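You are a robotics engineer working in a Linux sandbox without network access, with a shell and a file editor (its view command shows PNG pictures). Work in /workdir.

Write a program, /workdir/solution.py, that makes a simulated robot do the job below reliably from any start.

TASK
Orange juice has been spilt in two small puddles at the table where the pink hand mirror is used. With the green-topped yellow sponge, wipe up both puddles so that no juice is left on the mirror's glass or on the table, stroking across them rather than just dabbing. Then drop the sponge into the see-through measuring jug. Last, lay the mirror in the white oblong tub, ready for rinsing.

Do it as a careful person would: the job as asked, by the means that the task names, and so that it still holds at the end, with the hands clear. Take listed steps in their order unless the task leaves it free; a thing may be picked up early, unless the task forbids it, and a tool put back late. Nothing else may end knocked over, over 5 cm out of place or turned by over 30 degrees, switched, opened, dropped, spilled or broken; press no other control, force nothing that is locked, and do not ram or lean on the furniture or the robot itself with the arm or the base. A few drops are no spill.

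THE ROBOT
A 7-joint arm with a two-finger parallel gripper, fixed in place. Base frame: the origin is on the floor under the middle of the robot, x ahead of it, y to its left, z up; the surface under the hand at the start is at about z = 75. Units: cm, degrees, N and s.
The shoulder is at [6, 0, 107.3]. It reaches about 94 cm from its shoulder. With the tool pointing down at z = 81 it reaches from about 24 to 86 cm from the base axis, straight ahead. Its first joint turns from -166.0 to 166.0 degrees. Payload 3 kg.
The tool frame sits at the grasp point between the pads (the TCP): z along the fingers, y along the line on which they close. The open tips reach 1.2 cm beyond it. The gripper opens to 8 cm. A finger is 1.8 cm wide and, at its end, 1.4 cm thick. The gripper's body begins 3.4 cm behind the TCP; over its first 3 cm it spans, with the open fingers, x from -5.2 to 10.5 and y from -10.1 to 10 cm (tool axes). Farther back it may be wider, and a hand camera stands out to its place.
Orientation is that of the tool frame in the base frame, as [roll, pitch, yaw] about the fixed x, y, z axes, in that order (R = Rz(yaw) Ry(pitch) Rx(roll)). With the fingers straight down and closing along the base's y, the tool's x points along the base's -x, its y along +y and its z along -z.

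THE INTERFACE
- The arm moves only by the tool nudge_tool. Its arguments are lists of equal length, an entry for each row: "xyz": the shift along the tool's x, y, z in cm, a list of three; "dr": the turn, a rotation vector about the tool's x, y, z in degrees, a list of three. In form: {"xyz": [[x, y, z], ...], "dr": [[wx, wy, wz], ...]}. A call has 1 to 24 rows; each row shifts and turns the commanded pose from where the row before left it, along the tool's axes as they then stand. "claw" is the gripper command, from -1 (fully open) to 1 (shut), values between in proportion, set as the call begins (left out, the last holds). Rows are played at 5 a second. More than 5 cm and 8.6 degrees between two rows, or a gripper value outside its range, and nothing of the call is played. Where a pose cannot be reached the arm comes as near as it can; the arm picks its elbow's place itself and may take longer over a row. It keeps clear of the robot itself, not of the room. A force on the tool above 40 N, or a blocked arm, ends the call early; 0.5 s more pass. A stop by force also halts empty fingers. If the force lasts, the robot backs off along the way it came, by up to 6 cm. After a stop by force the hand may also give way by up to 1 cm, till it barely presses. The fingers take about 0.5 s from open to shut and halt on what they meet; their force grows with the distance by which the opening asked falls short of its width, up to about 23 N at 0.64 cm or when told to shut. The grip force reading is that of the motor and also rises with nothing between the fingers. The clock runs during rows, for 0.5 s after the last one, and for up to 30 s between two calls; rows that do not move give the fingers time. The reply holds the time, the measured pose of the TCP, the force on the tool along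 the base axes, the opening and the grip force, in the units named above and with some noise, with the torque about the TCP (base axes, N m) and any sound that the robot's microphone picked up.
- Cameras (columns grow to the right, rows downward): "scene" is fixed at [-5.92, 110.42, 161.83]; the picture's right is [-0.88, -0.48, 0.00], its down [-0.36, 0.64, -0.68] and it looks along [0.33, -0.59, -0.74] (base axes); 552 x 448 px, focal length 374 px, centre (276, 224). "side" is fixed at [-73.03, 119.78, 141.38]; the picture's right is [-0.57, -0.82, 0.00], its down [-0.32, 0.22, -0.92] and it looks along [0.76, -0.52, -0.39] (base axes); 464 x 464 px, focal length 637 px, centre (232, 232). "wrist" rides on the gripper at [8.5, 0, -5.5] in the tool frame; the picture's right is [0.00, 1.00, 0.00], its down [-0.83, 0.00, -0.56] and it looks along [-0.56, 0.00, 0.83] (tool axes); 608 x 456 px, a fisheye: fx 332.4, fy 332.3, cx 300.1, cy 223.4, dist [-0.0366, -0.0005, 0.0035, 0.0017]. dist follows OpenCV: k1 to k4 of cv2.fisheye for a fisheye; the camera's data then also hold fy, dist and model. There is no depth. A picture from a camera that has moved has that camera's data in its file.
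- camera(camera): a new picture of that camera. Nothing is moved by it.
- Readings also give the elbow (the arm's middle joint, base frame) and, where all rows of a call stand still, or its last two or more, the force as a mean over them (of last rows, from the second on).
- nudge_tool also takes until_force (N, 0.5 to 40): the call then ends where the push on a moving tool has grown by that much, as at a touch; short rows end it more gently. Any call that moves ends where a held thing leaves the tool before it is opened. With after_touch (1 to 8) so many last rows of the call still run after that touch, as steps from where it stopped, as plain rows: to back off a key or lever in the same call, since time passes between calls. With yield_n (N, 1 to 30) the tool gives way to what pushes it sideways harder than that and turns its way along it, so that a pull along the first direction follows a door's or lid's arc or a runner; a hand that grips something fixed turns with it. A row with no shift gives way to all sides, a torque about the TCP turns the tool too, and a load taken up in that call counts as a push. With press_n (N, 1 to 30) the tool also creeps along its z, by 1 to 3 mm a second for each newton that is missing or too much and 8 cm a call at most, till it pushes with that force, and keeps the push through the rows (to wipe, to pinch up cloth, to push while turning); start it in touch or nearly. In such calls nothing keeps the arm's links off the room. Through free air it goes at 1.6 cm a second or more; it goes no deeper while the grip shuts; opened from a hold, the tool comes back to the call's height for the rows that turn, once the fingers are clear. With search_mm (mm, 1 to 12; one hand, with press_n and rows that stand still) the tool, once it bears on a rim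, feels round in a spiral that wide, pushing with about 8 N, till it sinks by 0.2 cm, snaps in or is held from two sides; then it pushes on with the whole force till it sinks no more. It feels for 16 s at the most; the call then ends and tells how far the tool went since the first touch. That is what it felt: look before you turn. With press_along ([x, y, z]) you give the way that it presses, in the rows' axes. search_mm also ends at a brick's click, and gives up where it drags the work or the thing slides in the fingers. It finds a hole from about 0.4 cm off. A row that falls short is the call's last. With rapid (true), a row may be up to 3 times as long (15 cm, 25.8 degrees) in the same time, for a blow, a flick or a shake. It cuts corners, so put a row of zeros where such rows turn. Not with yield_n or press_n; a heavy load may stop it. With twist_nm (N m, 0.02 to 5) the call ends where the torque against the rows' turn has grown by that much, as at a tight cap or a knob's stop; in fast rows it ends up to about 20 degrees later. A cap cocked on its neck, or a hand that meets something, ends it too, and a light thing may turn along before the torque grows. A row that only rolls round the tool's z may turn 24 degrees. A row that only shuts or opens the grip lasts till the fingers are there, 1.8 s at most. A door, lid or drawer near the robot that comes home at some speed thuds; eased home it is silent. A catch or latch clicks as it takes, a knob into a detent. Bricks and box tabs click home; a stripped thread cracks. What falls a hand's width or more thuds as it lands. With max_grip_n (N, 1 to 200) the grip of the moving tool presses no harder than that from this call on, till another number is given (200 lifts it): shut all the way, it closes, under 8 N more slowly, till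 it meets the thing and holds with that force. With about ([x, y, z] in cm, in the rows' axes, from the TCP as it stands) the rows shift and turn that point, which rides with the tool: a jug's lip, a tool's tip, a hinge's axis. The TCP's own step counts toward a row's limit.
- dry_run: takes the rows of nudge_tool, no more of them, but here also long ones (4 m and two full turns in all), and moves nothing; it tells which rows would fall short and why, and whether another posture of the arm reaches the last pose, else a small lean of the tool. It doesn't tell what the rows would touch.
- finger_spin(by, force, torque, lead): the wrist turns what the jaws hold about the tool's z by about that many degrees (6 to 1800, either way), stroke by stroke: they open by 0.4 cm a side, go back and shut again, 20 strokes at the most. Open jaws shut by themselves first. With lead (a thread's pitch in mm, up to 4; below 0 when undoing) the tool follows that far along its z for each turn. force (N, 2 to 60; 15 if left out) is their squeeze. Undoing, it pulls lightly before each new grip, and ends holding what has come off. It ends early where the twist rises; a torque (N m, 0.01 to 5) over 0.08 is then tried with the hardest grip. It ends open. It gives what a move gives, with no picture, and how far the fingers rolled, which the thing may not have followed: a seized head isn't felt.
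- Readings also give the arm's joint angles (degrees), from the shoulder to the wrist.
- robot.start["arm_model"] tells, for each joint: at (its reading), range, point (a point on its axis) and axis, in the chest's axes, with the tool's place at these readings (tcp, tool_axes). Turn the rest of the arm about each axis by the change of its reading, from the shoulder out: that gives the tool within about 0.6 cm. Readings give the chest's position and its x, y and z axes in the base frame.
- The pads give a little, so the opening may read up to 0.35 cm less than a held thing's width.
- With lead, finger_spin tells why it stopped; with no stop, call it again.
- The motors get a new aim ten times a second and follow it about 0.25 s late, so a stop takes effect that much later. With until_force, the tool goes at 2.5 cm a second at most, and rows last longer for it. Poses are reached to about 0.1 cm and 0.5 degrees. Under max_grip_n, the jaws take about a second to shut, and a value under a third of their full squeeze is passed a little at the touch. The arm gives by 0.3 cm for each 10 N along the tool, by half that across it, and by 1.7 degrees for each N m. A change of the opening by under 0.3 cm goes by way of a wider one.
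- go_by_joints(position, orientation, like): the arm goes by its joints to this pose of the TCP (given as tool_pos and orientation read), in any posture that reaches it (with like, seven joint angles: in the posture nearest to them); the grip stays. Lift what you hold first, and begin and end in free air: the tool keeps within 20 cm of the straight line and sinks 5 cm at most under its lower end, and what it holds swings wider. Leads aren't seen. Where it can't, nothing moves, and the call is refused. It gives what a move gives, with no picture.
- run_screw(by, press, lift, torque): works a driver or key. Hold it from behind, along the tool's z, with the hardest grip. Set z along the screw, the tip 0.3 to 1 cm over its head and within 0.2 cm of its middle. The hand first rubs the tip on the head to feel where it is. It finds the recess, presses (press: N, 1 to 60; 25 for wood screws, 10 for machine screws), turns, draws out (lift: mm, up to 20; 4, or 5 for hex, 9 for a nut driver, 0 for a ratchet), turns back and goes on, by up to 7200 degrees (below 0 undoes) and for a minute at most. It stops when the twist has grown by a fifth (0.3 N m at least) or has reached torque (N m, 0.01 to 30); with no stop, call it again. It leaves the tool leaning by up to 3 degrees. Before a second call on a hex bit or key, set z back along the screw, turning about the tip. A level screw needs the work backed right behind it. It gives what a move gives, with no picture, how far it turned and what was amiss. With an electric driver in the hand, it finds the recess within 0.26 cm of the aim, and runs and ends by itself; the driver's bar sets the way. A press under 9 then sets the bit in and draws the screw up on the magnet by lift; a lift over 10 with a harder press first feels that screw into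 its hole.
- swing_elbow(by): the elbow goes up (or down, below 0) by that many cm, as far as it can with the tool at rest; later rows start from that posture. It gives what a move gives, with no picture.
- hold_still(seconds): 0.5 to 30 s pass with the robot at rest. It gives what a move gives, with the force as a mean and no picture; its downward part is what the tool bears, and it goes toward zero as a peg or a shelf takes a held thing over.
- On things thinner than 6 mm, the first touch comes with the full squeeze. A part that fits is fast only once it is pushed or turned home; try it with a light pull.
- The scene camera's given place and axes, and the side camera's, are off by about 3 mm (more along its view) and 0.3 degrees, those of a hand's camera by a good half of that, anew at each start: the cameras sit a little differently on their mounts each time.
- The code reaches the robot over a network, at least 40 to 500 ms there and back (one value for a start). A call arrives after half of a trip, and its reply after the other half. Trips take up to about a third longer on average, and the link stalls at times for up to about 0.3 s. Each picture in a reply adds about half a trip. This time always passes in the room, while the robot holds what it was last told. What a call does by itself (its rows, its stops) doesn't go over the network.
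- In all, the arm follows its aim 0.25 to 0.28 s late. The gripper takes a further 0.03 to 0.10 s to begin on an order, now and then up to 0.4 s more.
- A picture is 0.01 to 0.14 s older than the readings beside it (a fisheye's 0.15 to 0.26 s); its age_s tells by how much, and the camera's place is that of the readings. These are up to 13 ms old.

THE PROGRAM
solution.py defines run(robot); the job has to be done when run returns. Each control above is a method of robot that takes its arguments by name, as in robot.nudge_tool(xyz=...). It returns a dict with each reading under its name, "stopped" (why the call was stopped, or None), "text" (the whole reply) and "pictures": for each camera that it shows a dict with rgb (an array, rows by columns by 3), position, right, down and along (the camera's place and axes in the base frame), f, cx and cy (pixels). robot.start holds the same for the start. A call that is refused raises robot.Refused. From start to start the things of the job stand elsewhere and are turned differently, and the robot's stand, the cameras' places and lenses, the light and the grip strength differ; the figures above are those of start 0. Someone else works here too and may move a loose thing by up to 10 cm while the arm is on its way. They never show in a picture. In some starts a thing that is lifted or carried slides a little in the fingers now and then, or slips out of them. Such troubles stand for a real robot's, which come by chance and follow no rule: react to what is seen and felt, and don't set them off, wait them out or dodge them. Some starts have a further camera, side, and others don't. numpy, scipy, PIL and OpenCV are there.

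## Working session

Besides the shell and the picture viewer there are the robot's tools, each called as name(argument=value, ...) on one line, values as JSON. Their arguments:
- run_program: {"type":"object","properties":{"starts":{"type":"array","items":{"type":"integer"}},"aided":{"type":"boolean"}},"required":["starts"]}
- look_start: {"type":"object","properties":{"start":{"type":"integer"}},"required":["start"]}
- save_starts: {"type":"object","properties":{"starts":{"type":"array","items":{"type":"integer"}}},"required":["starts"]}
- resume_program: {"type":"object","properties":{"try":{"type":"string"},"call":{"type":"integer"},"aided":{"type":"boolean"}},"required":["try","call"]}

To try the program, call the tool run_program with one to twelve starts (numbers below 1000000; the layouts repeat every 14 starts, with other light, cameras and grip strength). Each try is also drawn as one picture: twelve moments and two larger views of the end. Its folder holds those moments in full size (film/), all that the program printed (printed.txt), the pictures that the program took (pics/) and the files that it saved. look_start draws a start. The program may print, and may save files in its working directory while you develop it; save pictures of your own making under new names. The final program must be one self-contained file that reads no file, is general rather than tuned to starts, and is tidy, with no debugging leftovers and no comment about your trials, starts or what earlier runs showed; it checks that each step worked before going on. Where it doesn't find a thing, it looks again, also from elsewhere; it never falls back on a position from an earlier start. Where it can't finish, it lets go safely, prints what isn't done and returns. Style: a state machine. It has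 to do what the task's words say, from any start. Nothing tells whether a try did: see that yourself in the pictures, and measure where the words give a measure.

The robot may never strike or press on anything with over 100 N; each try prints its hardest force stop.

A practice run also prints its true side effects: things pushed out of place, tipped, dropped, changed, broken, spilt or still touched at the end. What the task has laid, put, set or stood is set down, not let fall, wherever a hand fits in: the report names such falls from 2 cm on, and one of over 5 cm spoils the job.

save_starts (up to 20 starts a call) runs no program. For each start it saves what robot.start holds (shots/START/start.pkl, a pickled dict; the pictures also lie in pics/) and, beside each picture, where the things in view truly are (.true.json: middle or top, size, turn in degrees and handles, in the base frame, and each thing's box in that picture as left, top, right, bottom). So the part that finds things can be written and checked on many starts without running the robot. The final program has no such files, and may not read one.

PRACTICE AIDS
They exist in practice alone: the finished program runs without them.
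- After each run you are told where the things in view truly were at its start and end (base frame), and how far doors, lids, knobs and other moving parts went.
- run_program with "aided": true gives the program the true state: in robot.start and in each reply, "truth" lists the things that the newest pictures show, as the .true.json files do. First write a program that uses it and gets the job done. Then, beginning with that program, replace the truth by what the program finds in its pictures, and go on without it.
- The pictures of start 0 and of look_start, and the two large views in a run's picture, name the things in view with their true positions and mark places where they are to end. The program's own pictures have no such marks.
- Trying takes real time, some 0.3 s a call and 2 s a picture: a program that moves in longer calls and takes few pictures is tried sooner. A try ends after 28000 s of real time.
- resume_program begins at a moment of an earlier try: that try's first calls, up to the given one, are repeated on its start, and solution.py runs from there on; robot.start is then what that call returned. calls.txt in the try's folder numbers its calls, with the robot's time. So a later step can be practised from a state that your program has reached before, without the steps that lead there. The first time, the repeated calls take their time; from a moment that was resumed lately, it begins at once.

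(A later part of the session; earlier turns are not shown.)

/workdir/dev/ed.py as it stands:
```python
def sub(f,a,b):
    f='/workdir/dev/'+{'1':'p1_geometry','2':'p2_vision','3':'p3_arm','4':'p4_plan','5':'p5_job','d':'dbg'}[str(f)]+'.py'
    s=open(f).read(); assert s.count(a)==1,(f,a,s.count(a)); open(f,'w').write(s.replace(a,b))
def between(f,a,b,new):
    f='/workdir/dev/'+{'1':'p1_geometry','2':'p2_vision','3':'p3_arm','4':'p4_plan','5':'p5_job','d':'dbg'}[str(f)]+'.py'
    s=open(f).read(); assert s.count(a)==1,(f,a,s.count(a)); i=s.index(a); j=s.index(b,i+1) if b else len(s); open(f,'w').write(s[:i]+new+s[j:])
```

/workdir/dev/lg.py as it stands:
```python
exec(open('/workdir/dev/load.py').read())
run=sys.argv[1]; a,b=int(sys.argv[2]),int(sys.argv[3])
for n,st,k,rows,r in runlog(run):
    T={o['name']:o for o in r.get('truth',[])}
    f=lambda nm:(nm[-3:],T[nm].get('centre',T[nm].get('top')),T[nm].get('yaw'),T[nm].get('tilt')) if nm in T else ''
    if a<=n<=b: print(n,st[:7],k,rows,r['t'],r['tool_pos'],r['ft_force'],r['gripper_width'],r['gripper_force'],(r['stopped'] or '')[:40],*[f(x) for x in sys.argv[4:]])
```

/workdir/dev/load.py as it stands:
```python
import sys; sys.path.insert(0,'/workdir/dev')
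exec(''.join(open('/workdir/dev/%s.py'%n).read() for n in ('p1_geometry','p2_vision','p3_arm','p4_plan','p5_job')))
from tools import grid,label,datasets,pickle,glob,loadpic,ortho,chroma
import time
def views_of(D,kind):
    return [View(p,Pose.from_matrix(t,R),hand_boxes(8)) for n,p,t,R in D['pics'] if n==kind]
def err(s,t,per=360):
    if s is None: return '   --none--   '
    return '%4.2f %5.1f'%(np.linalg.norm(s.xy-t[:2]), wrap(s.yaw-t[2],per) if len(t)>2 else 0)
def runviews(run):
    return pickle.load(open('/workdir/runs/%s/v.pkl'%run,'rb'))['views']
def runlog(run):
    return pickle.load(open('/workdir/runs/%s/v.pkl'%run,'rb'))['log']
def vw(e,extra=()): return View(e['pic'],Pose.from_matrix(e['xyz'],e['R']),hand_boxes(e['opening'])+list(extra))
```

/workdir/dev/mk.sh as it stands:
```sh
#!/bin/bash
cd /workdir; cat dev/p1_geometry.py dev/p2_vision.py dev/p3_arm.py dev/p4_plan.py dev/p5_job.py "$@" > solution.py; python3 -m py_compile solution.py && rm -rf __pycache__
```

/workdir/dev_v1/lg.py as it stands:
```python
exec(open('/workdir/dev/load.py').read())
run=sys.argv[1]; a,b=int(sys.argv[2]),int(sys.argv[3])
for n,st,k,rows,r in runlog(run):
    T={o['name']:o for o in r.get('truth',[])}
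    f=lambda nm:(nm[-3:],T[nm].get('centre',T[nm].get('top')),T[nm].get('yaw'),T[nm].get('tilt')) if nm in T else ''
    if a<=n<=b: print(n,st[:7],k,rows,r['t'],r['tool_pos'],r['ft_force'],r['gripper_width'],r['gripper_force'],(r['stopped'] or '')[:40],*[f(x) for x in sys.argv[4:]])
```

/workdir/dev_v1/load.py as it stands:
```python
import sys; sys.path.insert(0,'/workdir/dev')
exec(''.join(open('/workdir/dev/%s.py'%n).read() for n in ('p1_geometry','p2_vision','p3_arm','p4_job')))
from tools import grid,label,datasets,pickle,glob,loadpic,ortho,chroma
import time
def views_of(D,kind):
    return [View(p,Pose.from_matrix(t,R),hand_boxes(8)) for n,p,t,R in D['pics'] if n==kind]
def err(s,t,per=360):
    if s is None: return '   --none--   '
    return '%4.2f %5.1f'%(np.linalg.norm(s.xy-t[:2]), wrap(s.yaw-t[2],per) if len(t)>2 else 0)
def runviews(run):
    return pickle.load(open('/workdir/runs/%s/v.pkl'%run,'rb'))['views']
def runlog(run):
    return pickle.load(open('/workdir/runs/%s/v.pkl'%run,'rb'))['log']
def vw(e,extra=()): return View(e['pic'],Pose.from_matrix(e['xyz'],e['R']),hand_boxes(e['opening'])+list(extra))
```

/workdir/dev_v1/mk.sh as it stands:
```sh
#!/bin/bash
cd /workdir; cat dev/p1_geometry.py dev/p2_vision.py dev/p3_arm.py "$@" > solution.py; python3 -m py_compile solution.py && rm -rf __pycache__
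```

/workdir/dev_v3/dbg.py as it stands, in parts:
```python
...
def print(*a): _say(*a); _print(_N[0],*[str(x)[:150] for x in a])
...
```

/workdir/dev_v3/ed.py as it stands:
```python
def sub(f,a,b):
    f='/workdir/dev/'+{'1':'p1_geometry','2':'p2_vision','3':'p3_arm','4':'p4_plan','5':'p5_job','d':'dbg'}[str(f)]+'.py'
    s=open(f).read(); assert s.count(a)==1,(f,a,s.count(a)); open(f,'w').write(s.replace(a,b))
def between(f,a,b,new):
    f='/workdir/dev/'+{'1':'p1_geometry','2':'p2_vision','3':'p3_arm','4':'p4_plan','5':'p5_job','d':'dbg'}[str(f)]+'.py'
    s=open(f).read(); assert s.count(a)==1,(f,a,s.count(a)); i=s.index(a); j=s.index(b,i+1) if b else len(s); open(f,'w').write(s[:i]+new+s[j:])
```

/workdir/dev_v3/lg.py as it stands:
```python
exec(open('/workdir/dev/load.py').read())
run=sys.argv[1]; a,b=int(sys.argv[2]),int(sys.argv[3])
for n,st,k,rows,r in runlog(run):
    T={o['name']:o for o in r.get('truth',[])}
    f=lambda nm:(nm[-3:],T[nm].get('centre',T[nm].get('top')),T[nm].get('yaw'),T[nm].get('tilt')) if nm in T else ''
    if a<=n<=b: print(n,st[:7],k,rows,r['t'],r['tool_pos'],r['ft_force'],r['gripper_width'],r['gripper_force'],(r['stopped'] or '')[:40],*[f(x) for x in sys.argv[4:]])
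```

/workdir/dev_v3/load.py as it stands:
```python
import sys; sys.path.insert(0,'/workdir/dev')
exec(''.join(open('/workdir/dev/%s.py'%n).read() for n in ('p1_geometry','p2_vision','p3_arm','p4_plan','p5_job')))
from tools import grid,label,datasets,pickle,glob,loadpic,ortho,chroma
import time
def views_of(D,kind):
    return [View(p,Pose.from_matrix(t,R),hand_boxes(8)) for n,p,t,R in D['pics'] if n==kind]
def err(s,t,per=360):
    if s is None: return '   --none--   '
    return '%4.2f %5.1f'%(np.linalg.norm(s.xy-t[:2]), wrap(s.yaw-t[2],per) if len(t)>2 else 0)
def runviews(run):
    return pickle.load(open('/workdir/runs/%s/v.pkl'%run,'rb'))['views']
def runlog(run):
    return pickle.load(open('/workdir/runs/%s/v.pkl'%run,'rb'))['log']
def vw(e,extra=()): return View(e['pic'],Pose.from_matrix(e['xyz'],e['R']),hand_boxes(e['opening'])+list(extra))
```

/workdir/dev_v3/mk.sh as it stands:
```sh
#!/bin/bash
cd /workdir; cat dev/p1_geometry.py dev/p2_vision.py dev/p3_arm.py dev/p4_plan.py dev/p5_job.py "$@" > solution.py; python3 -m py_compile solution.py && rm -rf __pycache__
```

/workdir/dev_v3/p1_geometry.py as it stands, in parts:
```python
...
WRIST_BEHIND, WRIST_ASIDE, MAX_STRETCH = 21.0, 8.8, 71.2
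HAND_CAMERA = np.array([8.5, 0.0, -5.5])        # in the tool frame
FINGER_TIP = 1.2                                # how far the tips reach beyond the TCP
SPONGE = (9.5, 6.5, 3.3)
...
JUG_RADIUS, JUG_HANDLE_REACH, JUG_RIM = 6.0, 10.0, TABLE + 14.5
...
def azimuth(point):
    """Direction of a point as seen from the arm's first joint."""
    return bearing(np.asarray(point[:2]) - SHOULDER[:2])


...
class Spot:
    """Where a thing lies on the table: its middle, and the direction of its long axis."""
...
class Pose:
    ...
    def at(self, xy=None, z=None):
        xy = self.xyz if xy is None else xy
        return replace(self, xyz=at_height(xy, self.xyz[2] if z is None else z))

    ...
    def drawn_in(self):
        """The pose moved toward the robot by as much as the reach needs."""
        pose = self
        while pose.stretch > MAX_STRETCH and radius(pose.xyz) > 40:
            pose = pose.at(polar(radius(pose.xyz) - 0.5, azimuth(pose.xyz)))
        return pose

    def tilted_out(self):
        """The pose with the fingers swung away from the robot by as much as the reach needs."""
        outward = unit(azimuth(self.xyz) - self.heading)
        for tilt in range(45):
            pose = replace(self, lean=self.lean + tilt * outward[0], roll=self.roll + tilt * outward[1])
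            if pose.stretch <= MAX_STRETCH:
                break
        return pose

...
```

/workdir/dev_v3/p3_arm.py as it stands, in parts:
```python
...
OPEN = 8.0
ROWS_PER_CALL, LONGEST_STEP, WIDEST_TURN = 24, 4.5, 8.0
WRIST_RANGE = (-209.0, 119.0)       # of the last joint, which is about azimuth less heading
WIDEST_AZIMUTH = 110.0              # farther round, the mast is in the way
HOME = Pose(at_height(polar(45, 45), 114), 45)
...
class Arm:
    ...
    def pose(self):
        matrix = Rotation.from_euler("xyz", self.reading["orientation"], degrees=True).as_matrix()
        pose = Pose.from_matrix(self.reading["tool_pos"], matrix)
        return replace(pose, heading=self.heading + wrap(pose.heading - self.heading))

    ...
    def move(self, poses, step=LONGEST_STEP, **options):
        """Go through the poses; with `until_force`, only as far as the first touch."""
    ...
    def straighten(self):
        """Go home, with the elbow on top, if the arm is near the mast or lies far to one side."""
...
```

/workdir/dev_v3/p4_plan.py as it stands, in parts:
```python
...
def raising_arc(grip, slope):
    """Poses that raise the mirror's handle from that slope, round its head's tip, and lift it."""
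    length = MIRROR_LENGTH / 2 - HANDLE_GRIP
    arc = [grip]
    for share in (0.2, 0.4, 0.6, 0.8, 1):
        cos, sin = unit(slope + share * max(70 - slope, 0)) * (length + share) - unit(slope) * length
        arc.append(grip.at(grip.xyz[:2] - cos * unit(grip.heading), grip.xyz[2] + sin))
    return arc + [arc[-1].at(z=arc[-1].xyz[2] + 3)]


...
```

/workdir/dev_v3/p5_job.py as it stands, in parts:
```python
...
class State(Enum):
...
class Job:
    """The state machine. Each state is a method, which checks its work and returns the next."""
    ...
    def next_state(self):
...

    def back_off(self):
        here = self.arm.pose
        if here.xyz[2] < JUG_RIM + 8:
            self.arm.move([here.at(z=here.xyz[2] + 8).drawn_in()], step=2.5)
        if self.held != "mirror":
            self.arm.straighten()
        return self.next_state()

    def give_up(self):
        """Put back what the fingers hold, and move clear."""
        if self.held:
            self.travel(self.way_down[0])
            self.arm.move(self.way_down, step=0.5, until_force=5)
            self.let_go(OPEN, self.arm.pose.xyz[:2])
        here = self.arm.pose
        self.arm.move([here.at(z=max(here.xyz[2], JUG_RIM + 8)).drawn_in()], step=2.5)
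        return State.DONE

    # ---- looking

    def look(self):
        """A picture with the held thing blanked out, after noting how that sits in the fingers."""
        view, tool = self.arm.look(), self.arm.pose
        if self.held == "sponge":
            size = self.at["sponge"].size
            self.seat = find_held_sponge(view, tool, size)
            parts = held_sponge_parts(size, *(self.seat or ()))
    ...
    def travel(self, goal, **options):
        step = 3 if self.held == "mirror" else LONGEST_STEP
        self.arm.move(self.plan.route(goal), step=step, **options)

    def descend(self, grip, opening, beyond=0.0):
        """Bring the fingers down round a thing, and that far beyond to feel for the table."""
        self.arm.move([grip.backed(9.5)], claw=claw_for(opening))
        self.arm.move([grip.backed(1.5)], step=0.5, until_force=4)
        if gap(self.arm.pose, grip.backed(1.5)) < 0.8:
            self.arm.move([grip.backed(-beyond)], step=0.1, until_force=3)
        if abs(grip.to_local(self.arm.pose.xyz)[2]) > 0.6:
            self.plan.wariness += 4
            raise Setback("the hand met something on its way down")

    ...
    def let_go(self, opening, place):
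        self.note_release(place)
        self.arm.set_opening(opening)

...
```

```bash
cd /workdir; sed -n '/ 16[0-9] /,$p' runs/037_start203/log.txt | cut -c1-330 | head -50; python3 - <<'E'
exec(open('/workdir/dev/load.py').read())
for n,st,k,rows,r in runlog('037_start203'):
    if n>=166: print(n,st,rows,r['tool_pos'],r['orientation'],r['joint angles'],r['elbow'],(r['stopped'] or '')[:60])
E
```

```text
  37    located sponge [31.2, 55.9] 164 (9.5, 6.5, 3.3) None
  38    grip [31.2, 55.9, 77.2] h164 l0 r0 [4.1, 7.8]
  42    grip [31.7, 56.0, 77.2] h165 l0 r0 [3.7, 7.9]
  47 >> wipe_glass t=61
  51    seat [-0.0, 0.5] 4.32 6.4
  52    strokes [17.0, 52.8, 78.9] h83 l0 r0 [8.1, 53.9, 78.9]
  64 >> wipe_glass t=90
  68    seat [-0.1, 0.4] 4.32 6.5
  69    strokes [17.1, 52.8, 78.8] h83 l0 r0 [8.1, 53.9, 78.8]
  81 >> wipe_glass t=118
  85    seat [-0.1, 0.5] 4.32 6.4
  86    strokes [17.0, 52.8, 78.9] h83 l0 r0 [8.1, 53.9, 78.9]
  98 >> wipe_glass t=145
 102    seat [-0.1, 0.4] 4.32 6.5
 102    find_traces (5.3, 0, [12.6, 53.4], 0)
 102 >> wipe_table t=148
 106    seat [-0.1, 0.5] 4.32 6.9
 107    strokes [19.4, 37.0, 77.7] h-31 l0 r0 [25.1, 46.4, 77.7]
 115    call stopped in row 10: the held thing left the tool; the command [] [22.62, 45.08, 76.94] 4.41 6.6
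 121 >> wipe_table t=182
 125    seat [-0.1, 0.4] 4.45 5.9
 125    find_traces (10, 0, [22.2, 41.7], 0)
 125 >> wipe_table t=188
 129    seat [-0.1, 0.4] 4.45 6.0
 129    find_traces (10, 0, [12.8, 53.2], 0)
 129 >> drop_sponge t=191
 133    seat [-0.2, 0.5] 4.45 6.1
 133    located jug [33.8, 27.8] 0 () None
 134    drop [34.5, 27.1, 99.7] h-45 l-75 r0
 137    seat [-0.3, 0.5] 4.45 6.5
 139    call  ['heard: thud'] [34.37, 27.22, 94.61] 8.0 0.1
 140 >> check_jug t=206
 148 >> check_mirror t=215
 156    located tub [48.9, 71.9] 95 () None
 164    located mirror [8.5, 57.5] 315 () None
 164 >> fetch_mirror t=234
 165    grip [3.2, 62.8, 76.2] h315 l0 r0
 170    grip [3.3, 63.2, 76.2] h315 l0 r0
 172 MOVED hand mirror [ 8.5 58.  75.6] [12.4 54.5 75.6] fetch_mirror d8
 174 Setback in taking the mirror: the mirror isn't in the fingers.
 174 >> back_off t=256
 177    posture [38.5, -19.6, 5.8, 129.2, 1.9, 70.3, -1.5]
 177 >> check_mirror t=265
 185    located tub [48.8, 71.8] 94 () None
 201    located mirror [12.6, 53.6] 317 () None
 201 >> fetch_mirror t=289
 202    grip [7.1, 58.8, 76.2] h-43 l0 r0
 206    grip [7.3, 59.2, 76.2] h-44 l0 r0
 211 >> lay_mirror t=311
 212    call  ['out of reach, approached as far as the arm can: row 1 (row 1: joint 1, 7 at its end (1 is '] [16.52, 50.43, 99.26] 2.57 40.5
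166 fetch_mirror 24 [6.69, 61.17, 90.34] [179.9, -0.9, 89.5] [74.3, 23.5, 15.8, 114.1, -9.3, 42.7, -173.9] [9.36, 19.63, 133.06] 
167 fetch_mirror 6 [3.39, 62.69, 87.17] [-179.9, 0.1, 135.1] [65.0, 32.3, 29.2, 109.2, -21.9, 44.2, -208.7] [12.23, 22.47, 130.13] 
171 fetch_mirror 1 [3.21, 63.26, 85.78] [-179.9, 0.0, 135.1] [63.2, 35.6, 31.5, 107.5, -25.8, 44.2, -206.3] [13.16, 23.29, 128.84] 
172 fetch_mirror 17 [3.36, 63.1, 77.75] [-179.8, 0.0, 134.5] [66.0, 44.6, 27.2, 105.6, -31.6, 37.6, -202.3] [13.79, 26.49, 124.77] 
173 fetch_mirror 20 [3.21, 63.23, 76.25] [179.9, 0.0, 134.8] [66.9, 46.6, 26.3, 104.6, -33.0, 36.5, -201.7] [13.79, 26.93, 123.64] stopped in row 20: the force on the tool changed by as much 
174 fetch_mirror 4 [3.27, 63.2, 76.26] [179.9, 0.0, 134.8] [66.8, 46.5, 26.3, 104.9, -33.0, 36.4, -201.7] [13.79, 26.93, 123.64] 
175 back_off 4 [3.24, 63.17, 84.27] [179.9, 0.0, 134.8] [62.2, 37.7, 32.4, 107.5, -28.8, 43.0, -204.1] [13.79, 24.09, 127.94] 
176 back_off 6 [3.15, 63.13, 107.84] [179.8, 0.0, 134.8] [43.5, 23.8, 57.4, 98.0, -21.3, 69.9, -208.7] [13.39, 16.59, 134.1] 
179 check_mirror 8 [52.19, 59.07, 105.86] [179.8, -5.0, -120.8] [47.2, 48.6, 10.1, 46.4, -7.8, 90.5, -4.6] [24.81, 22.14, 122.33] 
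183 check_mirror 5 [35.94, 68.62, 105.73] [179.9, -5.0, -120.9] [60.1, 48.2, 12.6, 47.7, -8.4, 89.9, 10.3] [18.8, 26.3, 122.46] 
187 check_mirror 11 [-6.58, 58.56, 102.66] [-179.6, -4.9, -87.8] [76.4, 15.4, 27.8, 106.1, -7.2, 65.4, 14.7] [5.81, 16.13, 136.0] 
191 check_mirror 5 [13.36, 59.81, 102.69] [179.9, -5.0, -87.3] [63.1, 15.3, 21.9, 105.2, -6.9, 65.7, -5.0] [10.42, 15.48, 135.73] 
195 check_mirror 4 [2.41, 50.92, 102.73] [180.0, -5.4, -97.1] [66.5, -0.9, 27.1, 125.1, 1.5, 61.0, 9.9] [5.09, 8.05, 139.06] 
199 check_mirror 6 [21.87, 48.43, 102.8] [-180.0, -4.7, -97.0] [54.8, -1.4, 17.2, 125.8, -0.5, 60.1, -10.7] [7.93, 7.26, 139.02] 
203 fetch_mirror 18 [7.32, 58.85, 87.3] [-179.8, -0.3, 136.5] [117.2, 26.2, -29.0, 118.5, 20.0, 40.0, 118.7] [0.27, 20.14, 132.35] 
207 fetch_mirror 1 [7.25, 59.21, 85.76] [-179.9, -0.1, 136.7] [119.7, 29.5, -31.4, 117.3, 24.1, 39.4, 115.9] [-0.93, 20.95, 131.49] 
208 fetch_mirror 17 [7.38, 59.21, 77.73] [179.7, -0.1, 136.3] [117.3, 39.9, -27.5, 115.0, 33.1, 32.6, 110.5] [-2.5, 24.66, 126.87] 
209 fetch_mirror 19 [7.32, 59.14, 76.23] [-180.0, 0.2, 136.3] [116.4, 41.7, -26.3, 114.2, 33.8, 31.8, 110.2] [-2.36, 25.15, 126.17] stopped in row 18: the force on the tool changed by as much 
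210 fetch_mirror 4 [7.31, 59.12, 76.25] [-180.0, 0.2, 136.3] [116.4, 41.7, -26.4, 114.2, 33.7, 31.9, 110.3] [-2.36, 25.15, 126.17] 
211 fetch_mirror 14 [16.5, 50.36, 98.95] [-180.0, 0.1, 136.3] [162.8, 2.7, -84.7, 131.1, 3.5, 48.7, 119.4] [6.27, 8.26, 138.71] 
212 lay_mirror 22 [16.52, 50.43, 99.26] [-180.0, 0.1, 136.3] [164.8, 2.2, -86.8, 130.8, 2.9, 49.2, 119.8] [6.55, 8.65, 138.85] 
213 lay_mirror 22 [16.53, 50.63, 99.56] [-180.0, 0.1, 136.3] [164.8, 2.3, -86.8, 130.3, 2.9, 49.6, 119.8] [6.55, 8.65, 138.85] 
214 lay_mirror 22 [16.51, 50.73, 99.85] [-179.4, 0.3, 136.3] [163.1, 3.4, -85.3, 129.4, 4.4, 51.1, 118.6] [6.05, 8.54, 138.94] 
215 lay_mirror 22 [16.61, 50.82, 100.21] [-179.5, 0.3, 136.3] [164.0, 2.7, -86.2, 129.0, 3.5, 51.5, 119.3] [6.35, 8.67, 138.72] 
216 lay_mirror 21 [16.64, 50.96, 100.47] [-179.5, 0.3, 136.3] [163.9, 2.8, -86.1, 128.6, 3.5, 51.9, 119.4] [6.35, 8.67, 138.72] 
217 give_up 3 [16.71, 51.08, 100.88] [-179.4, 0.3, 136.3] [164.8, 2.2, -87.0, 127.9, 2.8, 52.6, 119.8] [6.48, 8.1, 139.02] 
218 give_up 24 [12.84, 53.82, 92.88] [-180.0, 0.4, 136.4] [142.7, 21.5, -60.8, 126.8, 26.2, 45.7, 108.3] [-1.64, 15.16, 135.32] 
219 give_up 24 [8.17, 58.23, 83.45] [-179.9, 0.1, 136.4] [132.4, 37.5, -44.9, 117.7, 40.3, 41.5, 105.1] [-5.88, 22.05, 128.87] 
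220 give_up 15 [7.29, 58.98, 76.25] [-179.8, 0.1, 136.4] [127.1, 46.5, -37.5, 113.0, 47.2, 37.2, 102.1] [-6.52, 24.62, 124.27] 
221 give_up 4 [7.27, 58.96, 76.24] [-179.9, 0.1, 136.4] [127.2, 46.5, -37.5, 113.1, 47.2, 37.0, 102.1] [-6.66, 24.89, 124.13] stopped in row 1: the force on the tool passed its limit at 
222 give_up 9 [7.3, 59.05, 97.46] [-179.7, 0.0, 136.4] [142.7, 24.2, -58.1, 114.7, 25.4, 54.9, 115.3] [-3.24, 15.59, 134.28] 
```

```bash
cd /workdir; python3 - <<'E'
exec(open('/workdir/dev/ed.py').read())
sub(3,'''WRIST_RANGE = (-209.0, 119.0)       # of the last joint, which is about azimuth less heading
''','')
sub(1,'''HAND_CAMERA = np.array''','''WRIST_RANGE = (-209.0, 119.0)                   # of the last joint: about azimuth less heading
HAND_CAMERA = np.array''')
sub(1,'''    def tilted_out(self):''','''    def unwound(self):
        """The pose turned by as much as keeps the last joint well within its range."""
        wind = np.clip(azimuth(self.xyz) - self.heading, WRIST_RANGE[0] + 20, WRIST_RANGE[1] - 20)
        return replace(self, heading=azimuth(self.xyz) - wind)

    def tilted_out(self):''')
sub(4,'''    return arc + [arc[-1].at(z=arc[-1].xyz[2] + 3)]
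''','''    return arc + [arc[-1].at(z=arc[-1].xyz[2] + 4).unwound()]
''')
between(5,'''    def back_off(self):''','''    # ---- looking''','''    def back_off(self):
        self.rise()
        if self.held != "mirror":
            self.arm.straighten()
        return self.next_state()

    def give_up(self):
        """Put back what the fingers hold, and move clear."""
        if self.held:
            self.travel(self.way_down[0])
            self.arm.move(self.way_down, step=0.5, until_force=5)
            self.let_go(OPEN, self.arm.pose.xyz[:2])
        self.rise()
        return State.DONE

''')
sub(5,'''    def descend(self, grip''','''    def rise(self):
        """Go straight up till the hand's body is over the things, and unwind the wrist there."""
        here = self.arm.pose
        clear, high = (here.at(z=max(here.xyz[2], JUG_RIM + over)).drawn_in() for over in (-2, 8))
        self.arm.move([clear, high.unwound()], step=2.5)

    def descend(self, grip''')
E
dev/mk.sh dev/dbg.py
```

```text
(no output)
```

```bash
cd /workdir; cat > dev/inj_resume.py <<'E'

def _sv(self):
    A=np.array
    self.at.update(sponge=Spot(A([33.,28]),0,SPONGE),jug=Spot(A([33.8,27.8])),tub=Spot(A([48.8,71.8]),94),puddle=Spot(A([22.,42])),mirror=Spot(A([12.6,53.6]),317))
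    self.to_do=[State.LAY_MIRROR]
    return State.FETCH_MIRROR
Job.survey=_sv
E
dev/mk.sh dev/dbg.py dev/inj_resume.py
```

```text
(no output)
```

resume_program(try="037_start203", call=201, aided=true)

```text
start 203: the program ran to its end; ended at 349 s after 36 calls; force stops 0; side effects: sponge on the floor; picture: runs/038_start203/film.png
truly, at the start (base frame, cm): sponge middle [31.4, 56.3, 76.6]; measuring jug middle [32.8, 28.8, 82.2], turned 151.0 degrees; hand mirror middle [8.5, 58.0, 75.6], turned -45.0 degrees; soaking tub top [49.0, 72.2, 75.3], turned -85.0 degrees
truly, at the end (base frame, cm): sponge middle [31.2, 15.0, 4.7]; measuring jug middle [32.8, 28.8, 82.2], turned 151.0 degrees; hand mirror middle [48.8, 72.2, 76.0], turned 94.0 degrees; soaking tub top [49.0, 72.2, 75.3], turned -85.0 degrees; flat hair tangle middle [64.5, 51.0, 78.2]; soaking tub middle [49.0, 72.2, 78.7], turned -85.0 degrees; round hair tangle middle [66.7, 54.3, 78.2]; mint hairbrush middle [61.8, 48.0, 76.4], turned 51.0 degrees; long hair tangle middle [73.6, 42.9, 78.2]; small hair tangle middle [77.2, 45.3, 78.2]; pink hairbrush middle [70.5, 39.7, 76.4], turned 40.0 degrees
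36 The job is done.
```

```bash
cd /workdir; d=$(ls runs | tail -1); python3 - $d <<'E'
exec(open('/workdir/dev/load.py').read())
for n,st,k,rows,r in runlog(sys.argv[1])[4:10]: print(n,st,rows,r['tool_pos'],r['joint angles'],(r['stopped'] or '')[:40])
E
dev/mk.sh dev/dbg.py
```

```text
9 fetch_mirror 19 [7.44, 60.09, 76.22] [57.7, 44.3, 30.3, 111.6, -38.4, 34.5, -199.0] stopped in row 18: the force on the tool
10 fetch_mirror 4 [7.44, 60.1, 76.23] [57.7, 44.3, 30.3, 111.6, -38.4, 34.5, -199.0] 
11 fetch_mirror 18 [16.2, 50.79, 99.98] [-9.1, 23.0, 91.1, 128.4, -28.1, 55.7, -169.4] 
12 lay_mirror 24 [44.26, 63.07, 105.37] [38.8, 43.3, 33.9, 62.9, -24.5, 81.9, -39.0] 
13 lay_mirror 2 [47.35, 63.7, 105.59] [43.1, 50.5, 29.9, 48.2, -23.9, 88.0, -28.6] 
17 lay_mirror 22 [49.22, 64.92, 80.04] [42.3, 67.8, 25.9, 55.4, -27.5, 62.1, -27.4] 
```

View /workdir/runs/038_start203/film.png

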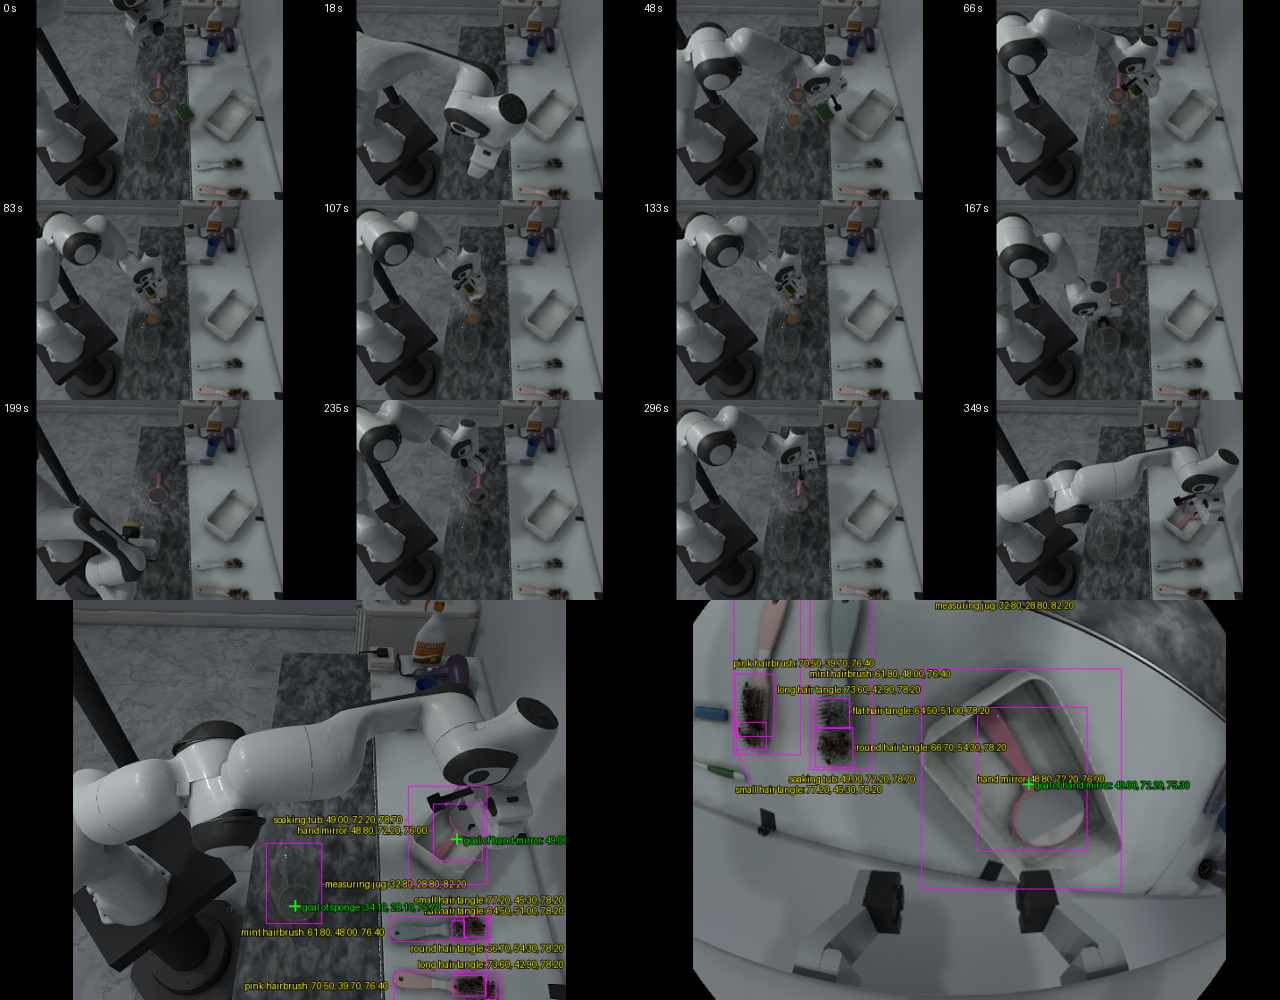

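```bash
cd /workdir; ls runs/038_start203 runs/038_start203/film; ls runs/038_start203/pics | wc -l; sed -n '128,142p' runs/038_start203/calls.txt | tr '\n' ';'; echo; sed -n '128,142p' runs/037_start203/calls.txt | tr '\n' ';'; python3 dev/lg.py 037_start203 129 141 sponge | cut -c1-220
```

```text
runs/038_start203:
calls.txt
film
film.png
log.txt
pics
printed.txt
solution.py
v.pkl

runs/038_start203/film:
00_0s.png
01_18s.png
02_48s.png
03_66s.png
04_83s.png
05_107s.png
06_133s.png
07_167s.png
08_199s.png
09_235s.png
10_296s.png
11_349s.png
14
128 189.7 s hold_still;129 189.8 s camera;130 190.1 s dry_run;131 192.1 s nudge_tool;132 193.2 s hold_still;133 193.3 s camera;134 193.6 s dry_run;135 199.2 s nudge_tool;136 200.2 s hold_still;137 200.3 s camera;138 201.8 s nudge_tool;139 203.5 s nudge_tool;140 204.6 s nudge_tool;141 204.7 s dry_run;142 210.2 s nudge_tool;
128 191.1 s hold_still;129 191.2 s camera;130 191.5 s dry_run;131 193.5 s nudge_tool;132 194.6 s hold_still;133 194.7 s camera;134 195.0 s dry_run;135 200.4 s nudge_tool;136 201.5 s hold_still;137 201.6 s camera;138 203.2 s nudge_tool;139 204.8 s nudge_tool;140 205.8 s nudge_tool;141 205.9 s dry_run;142 211.3 s nudge_tool;131 drop_sp {} 7 193.5 [36.5, 30.06, 99.51] [-0.3, -0.5, 0.1] 4.45 6.0  ('nge', [36.8, 30.3, 98.9], None, None)
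135 drop_sp {} 24 200.4 [34.56, 27.12, 99.67] [-0.5, 0.5, 0.6] 4.45 6.8  ('nge', [34.2, 27.5, 99.1], None, None)
138 drop_sp {} 4 203.2 [34.39, 27.22, 94.61] [-0.7, -0.2, 0.1] 4.45 6.1  ('nge', [34.0, 27.6, 94.1], None, None)
139 drop_sp {'claw': -1.0} 4 204.8 [34.37, 27.22, 94.61] [0.3, -0.1, 0.1] 8.0 0.1  ('nge', [34.0, 27.2, 80.1], None, None)
140 drop_sp {} 2 205.8 [34.45, 27.06, 101.65] [-0.5, -0.1, -1.3] 8.0 0.0  ('nge', [34.0, 27.2, 80.1], None, None)
```

```bash
cd /workdir; ls; wc -l dev/p*.py solution.py; cat dev/mk.sh
```

```text
dev
dev_v1
dev_v2
dev_v3
pics
runs
shots
solution.py
start0
tmp
   243 dev/p1_geometry.py
   450 dev/p2_vision.py
   154 dev/p3_arm.py
   248 dev/p4_plan.py
   402 dev/p5_job.py
  1567 solution.py
  3064 total
#!/bin/bash
cd /workdir; cat dev/p1_geometry.py dev/p2_vision.py dev/p3_arm.py dev/p4_plan.py dev/p5_job.py "$@" > solution.py; python3 -m py_compile solution.py && rm -rf __pycache__
```

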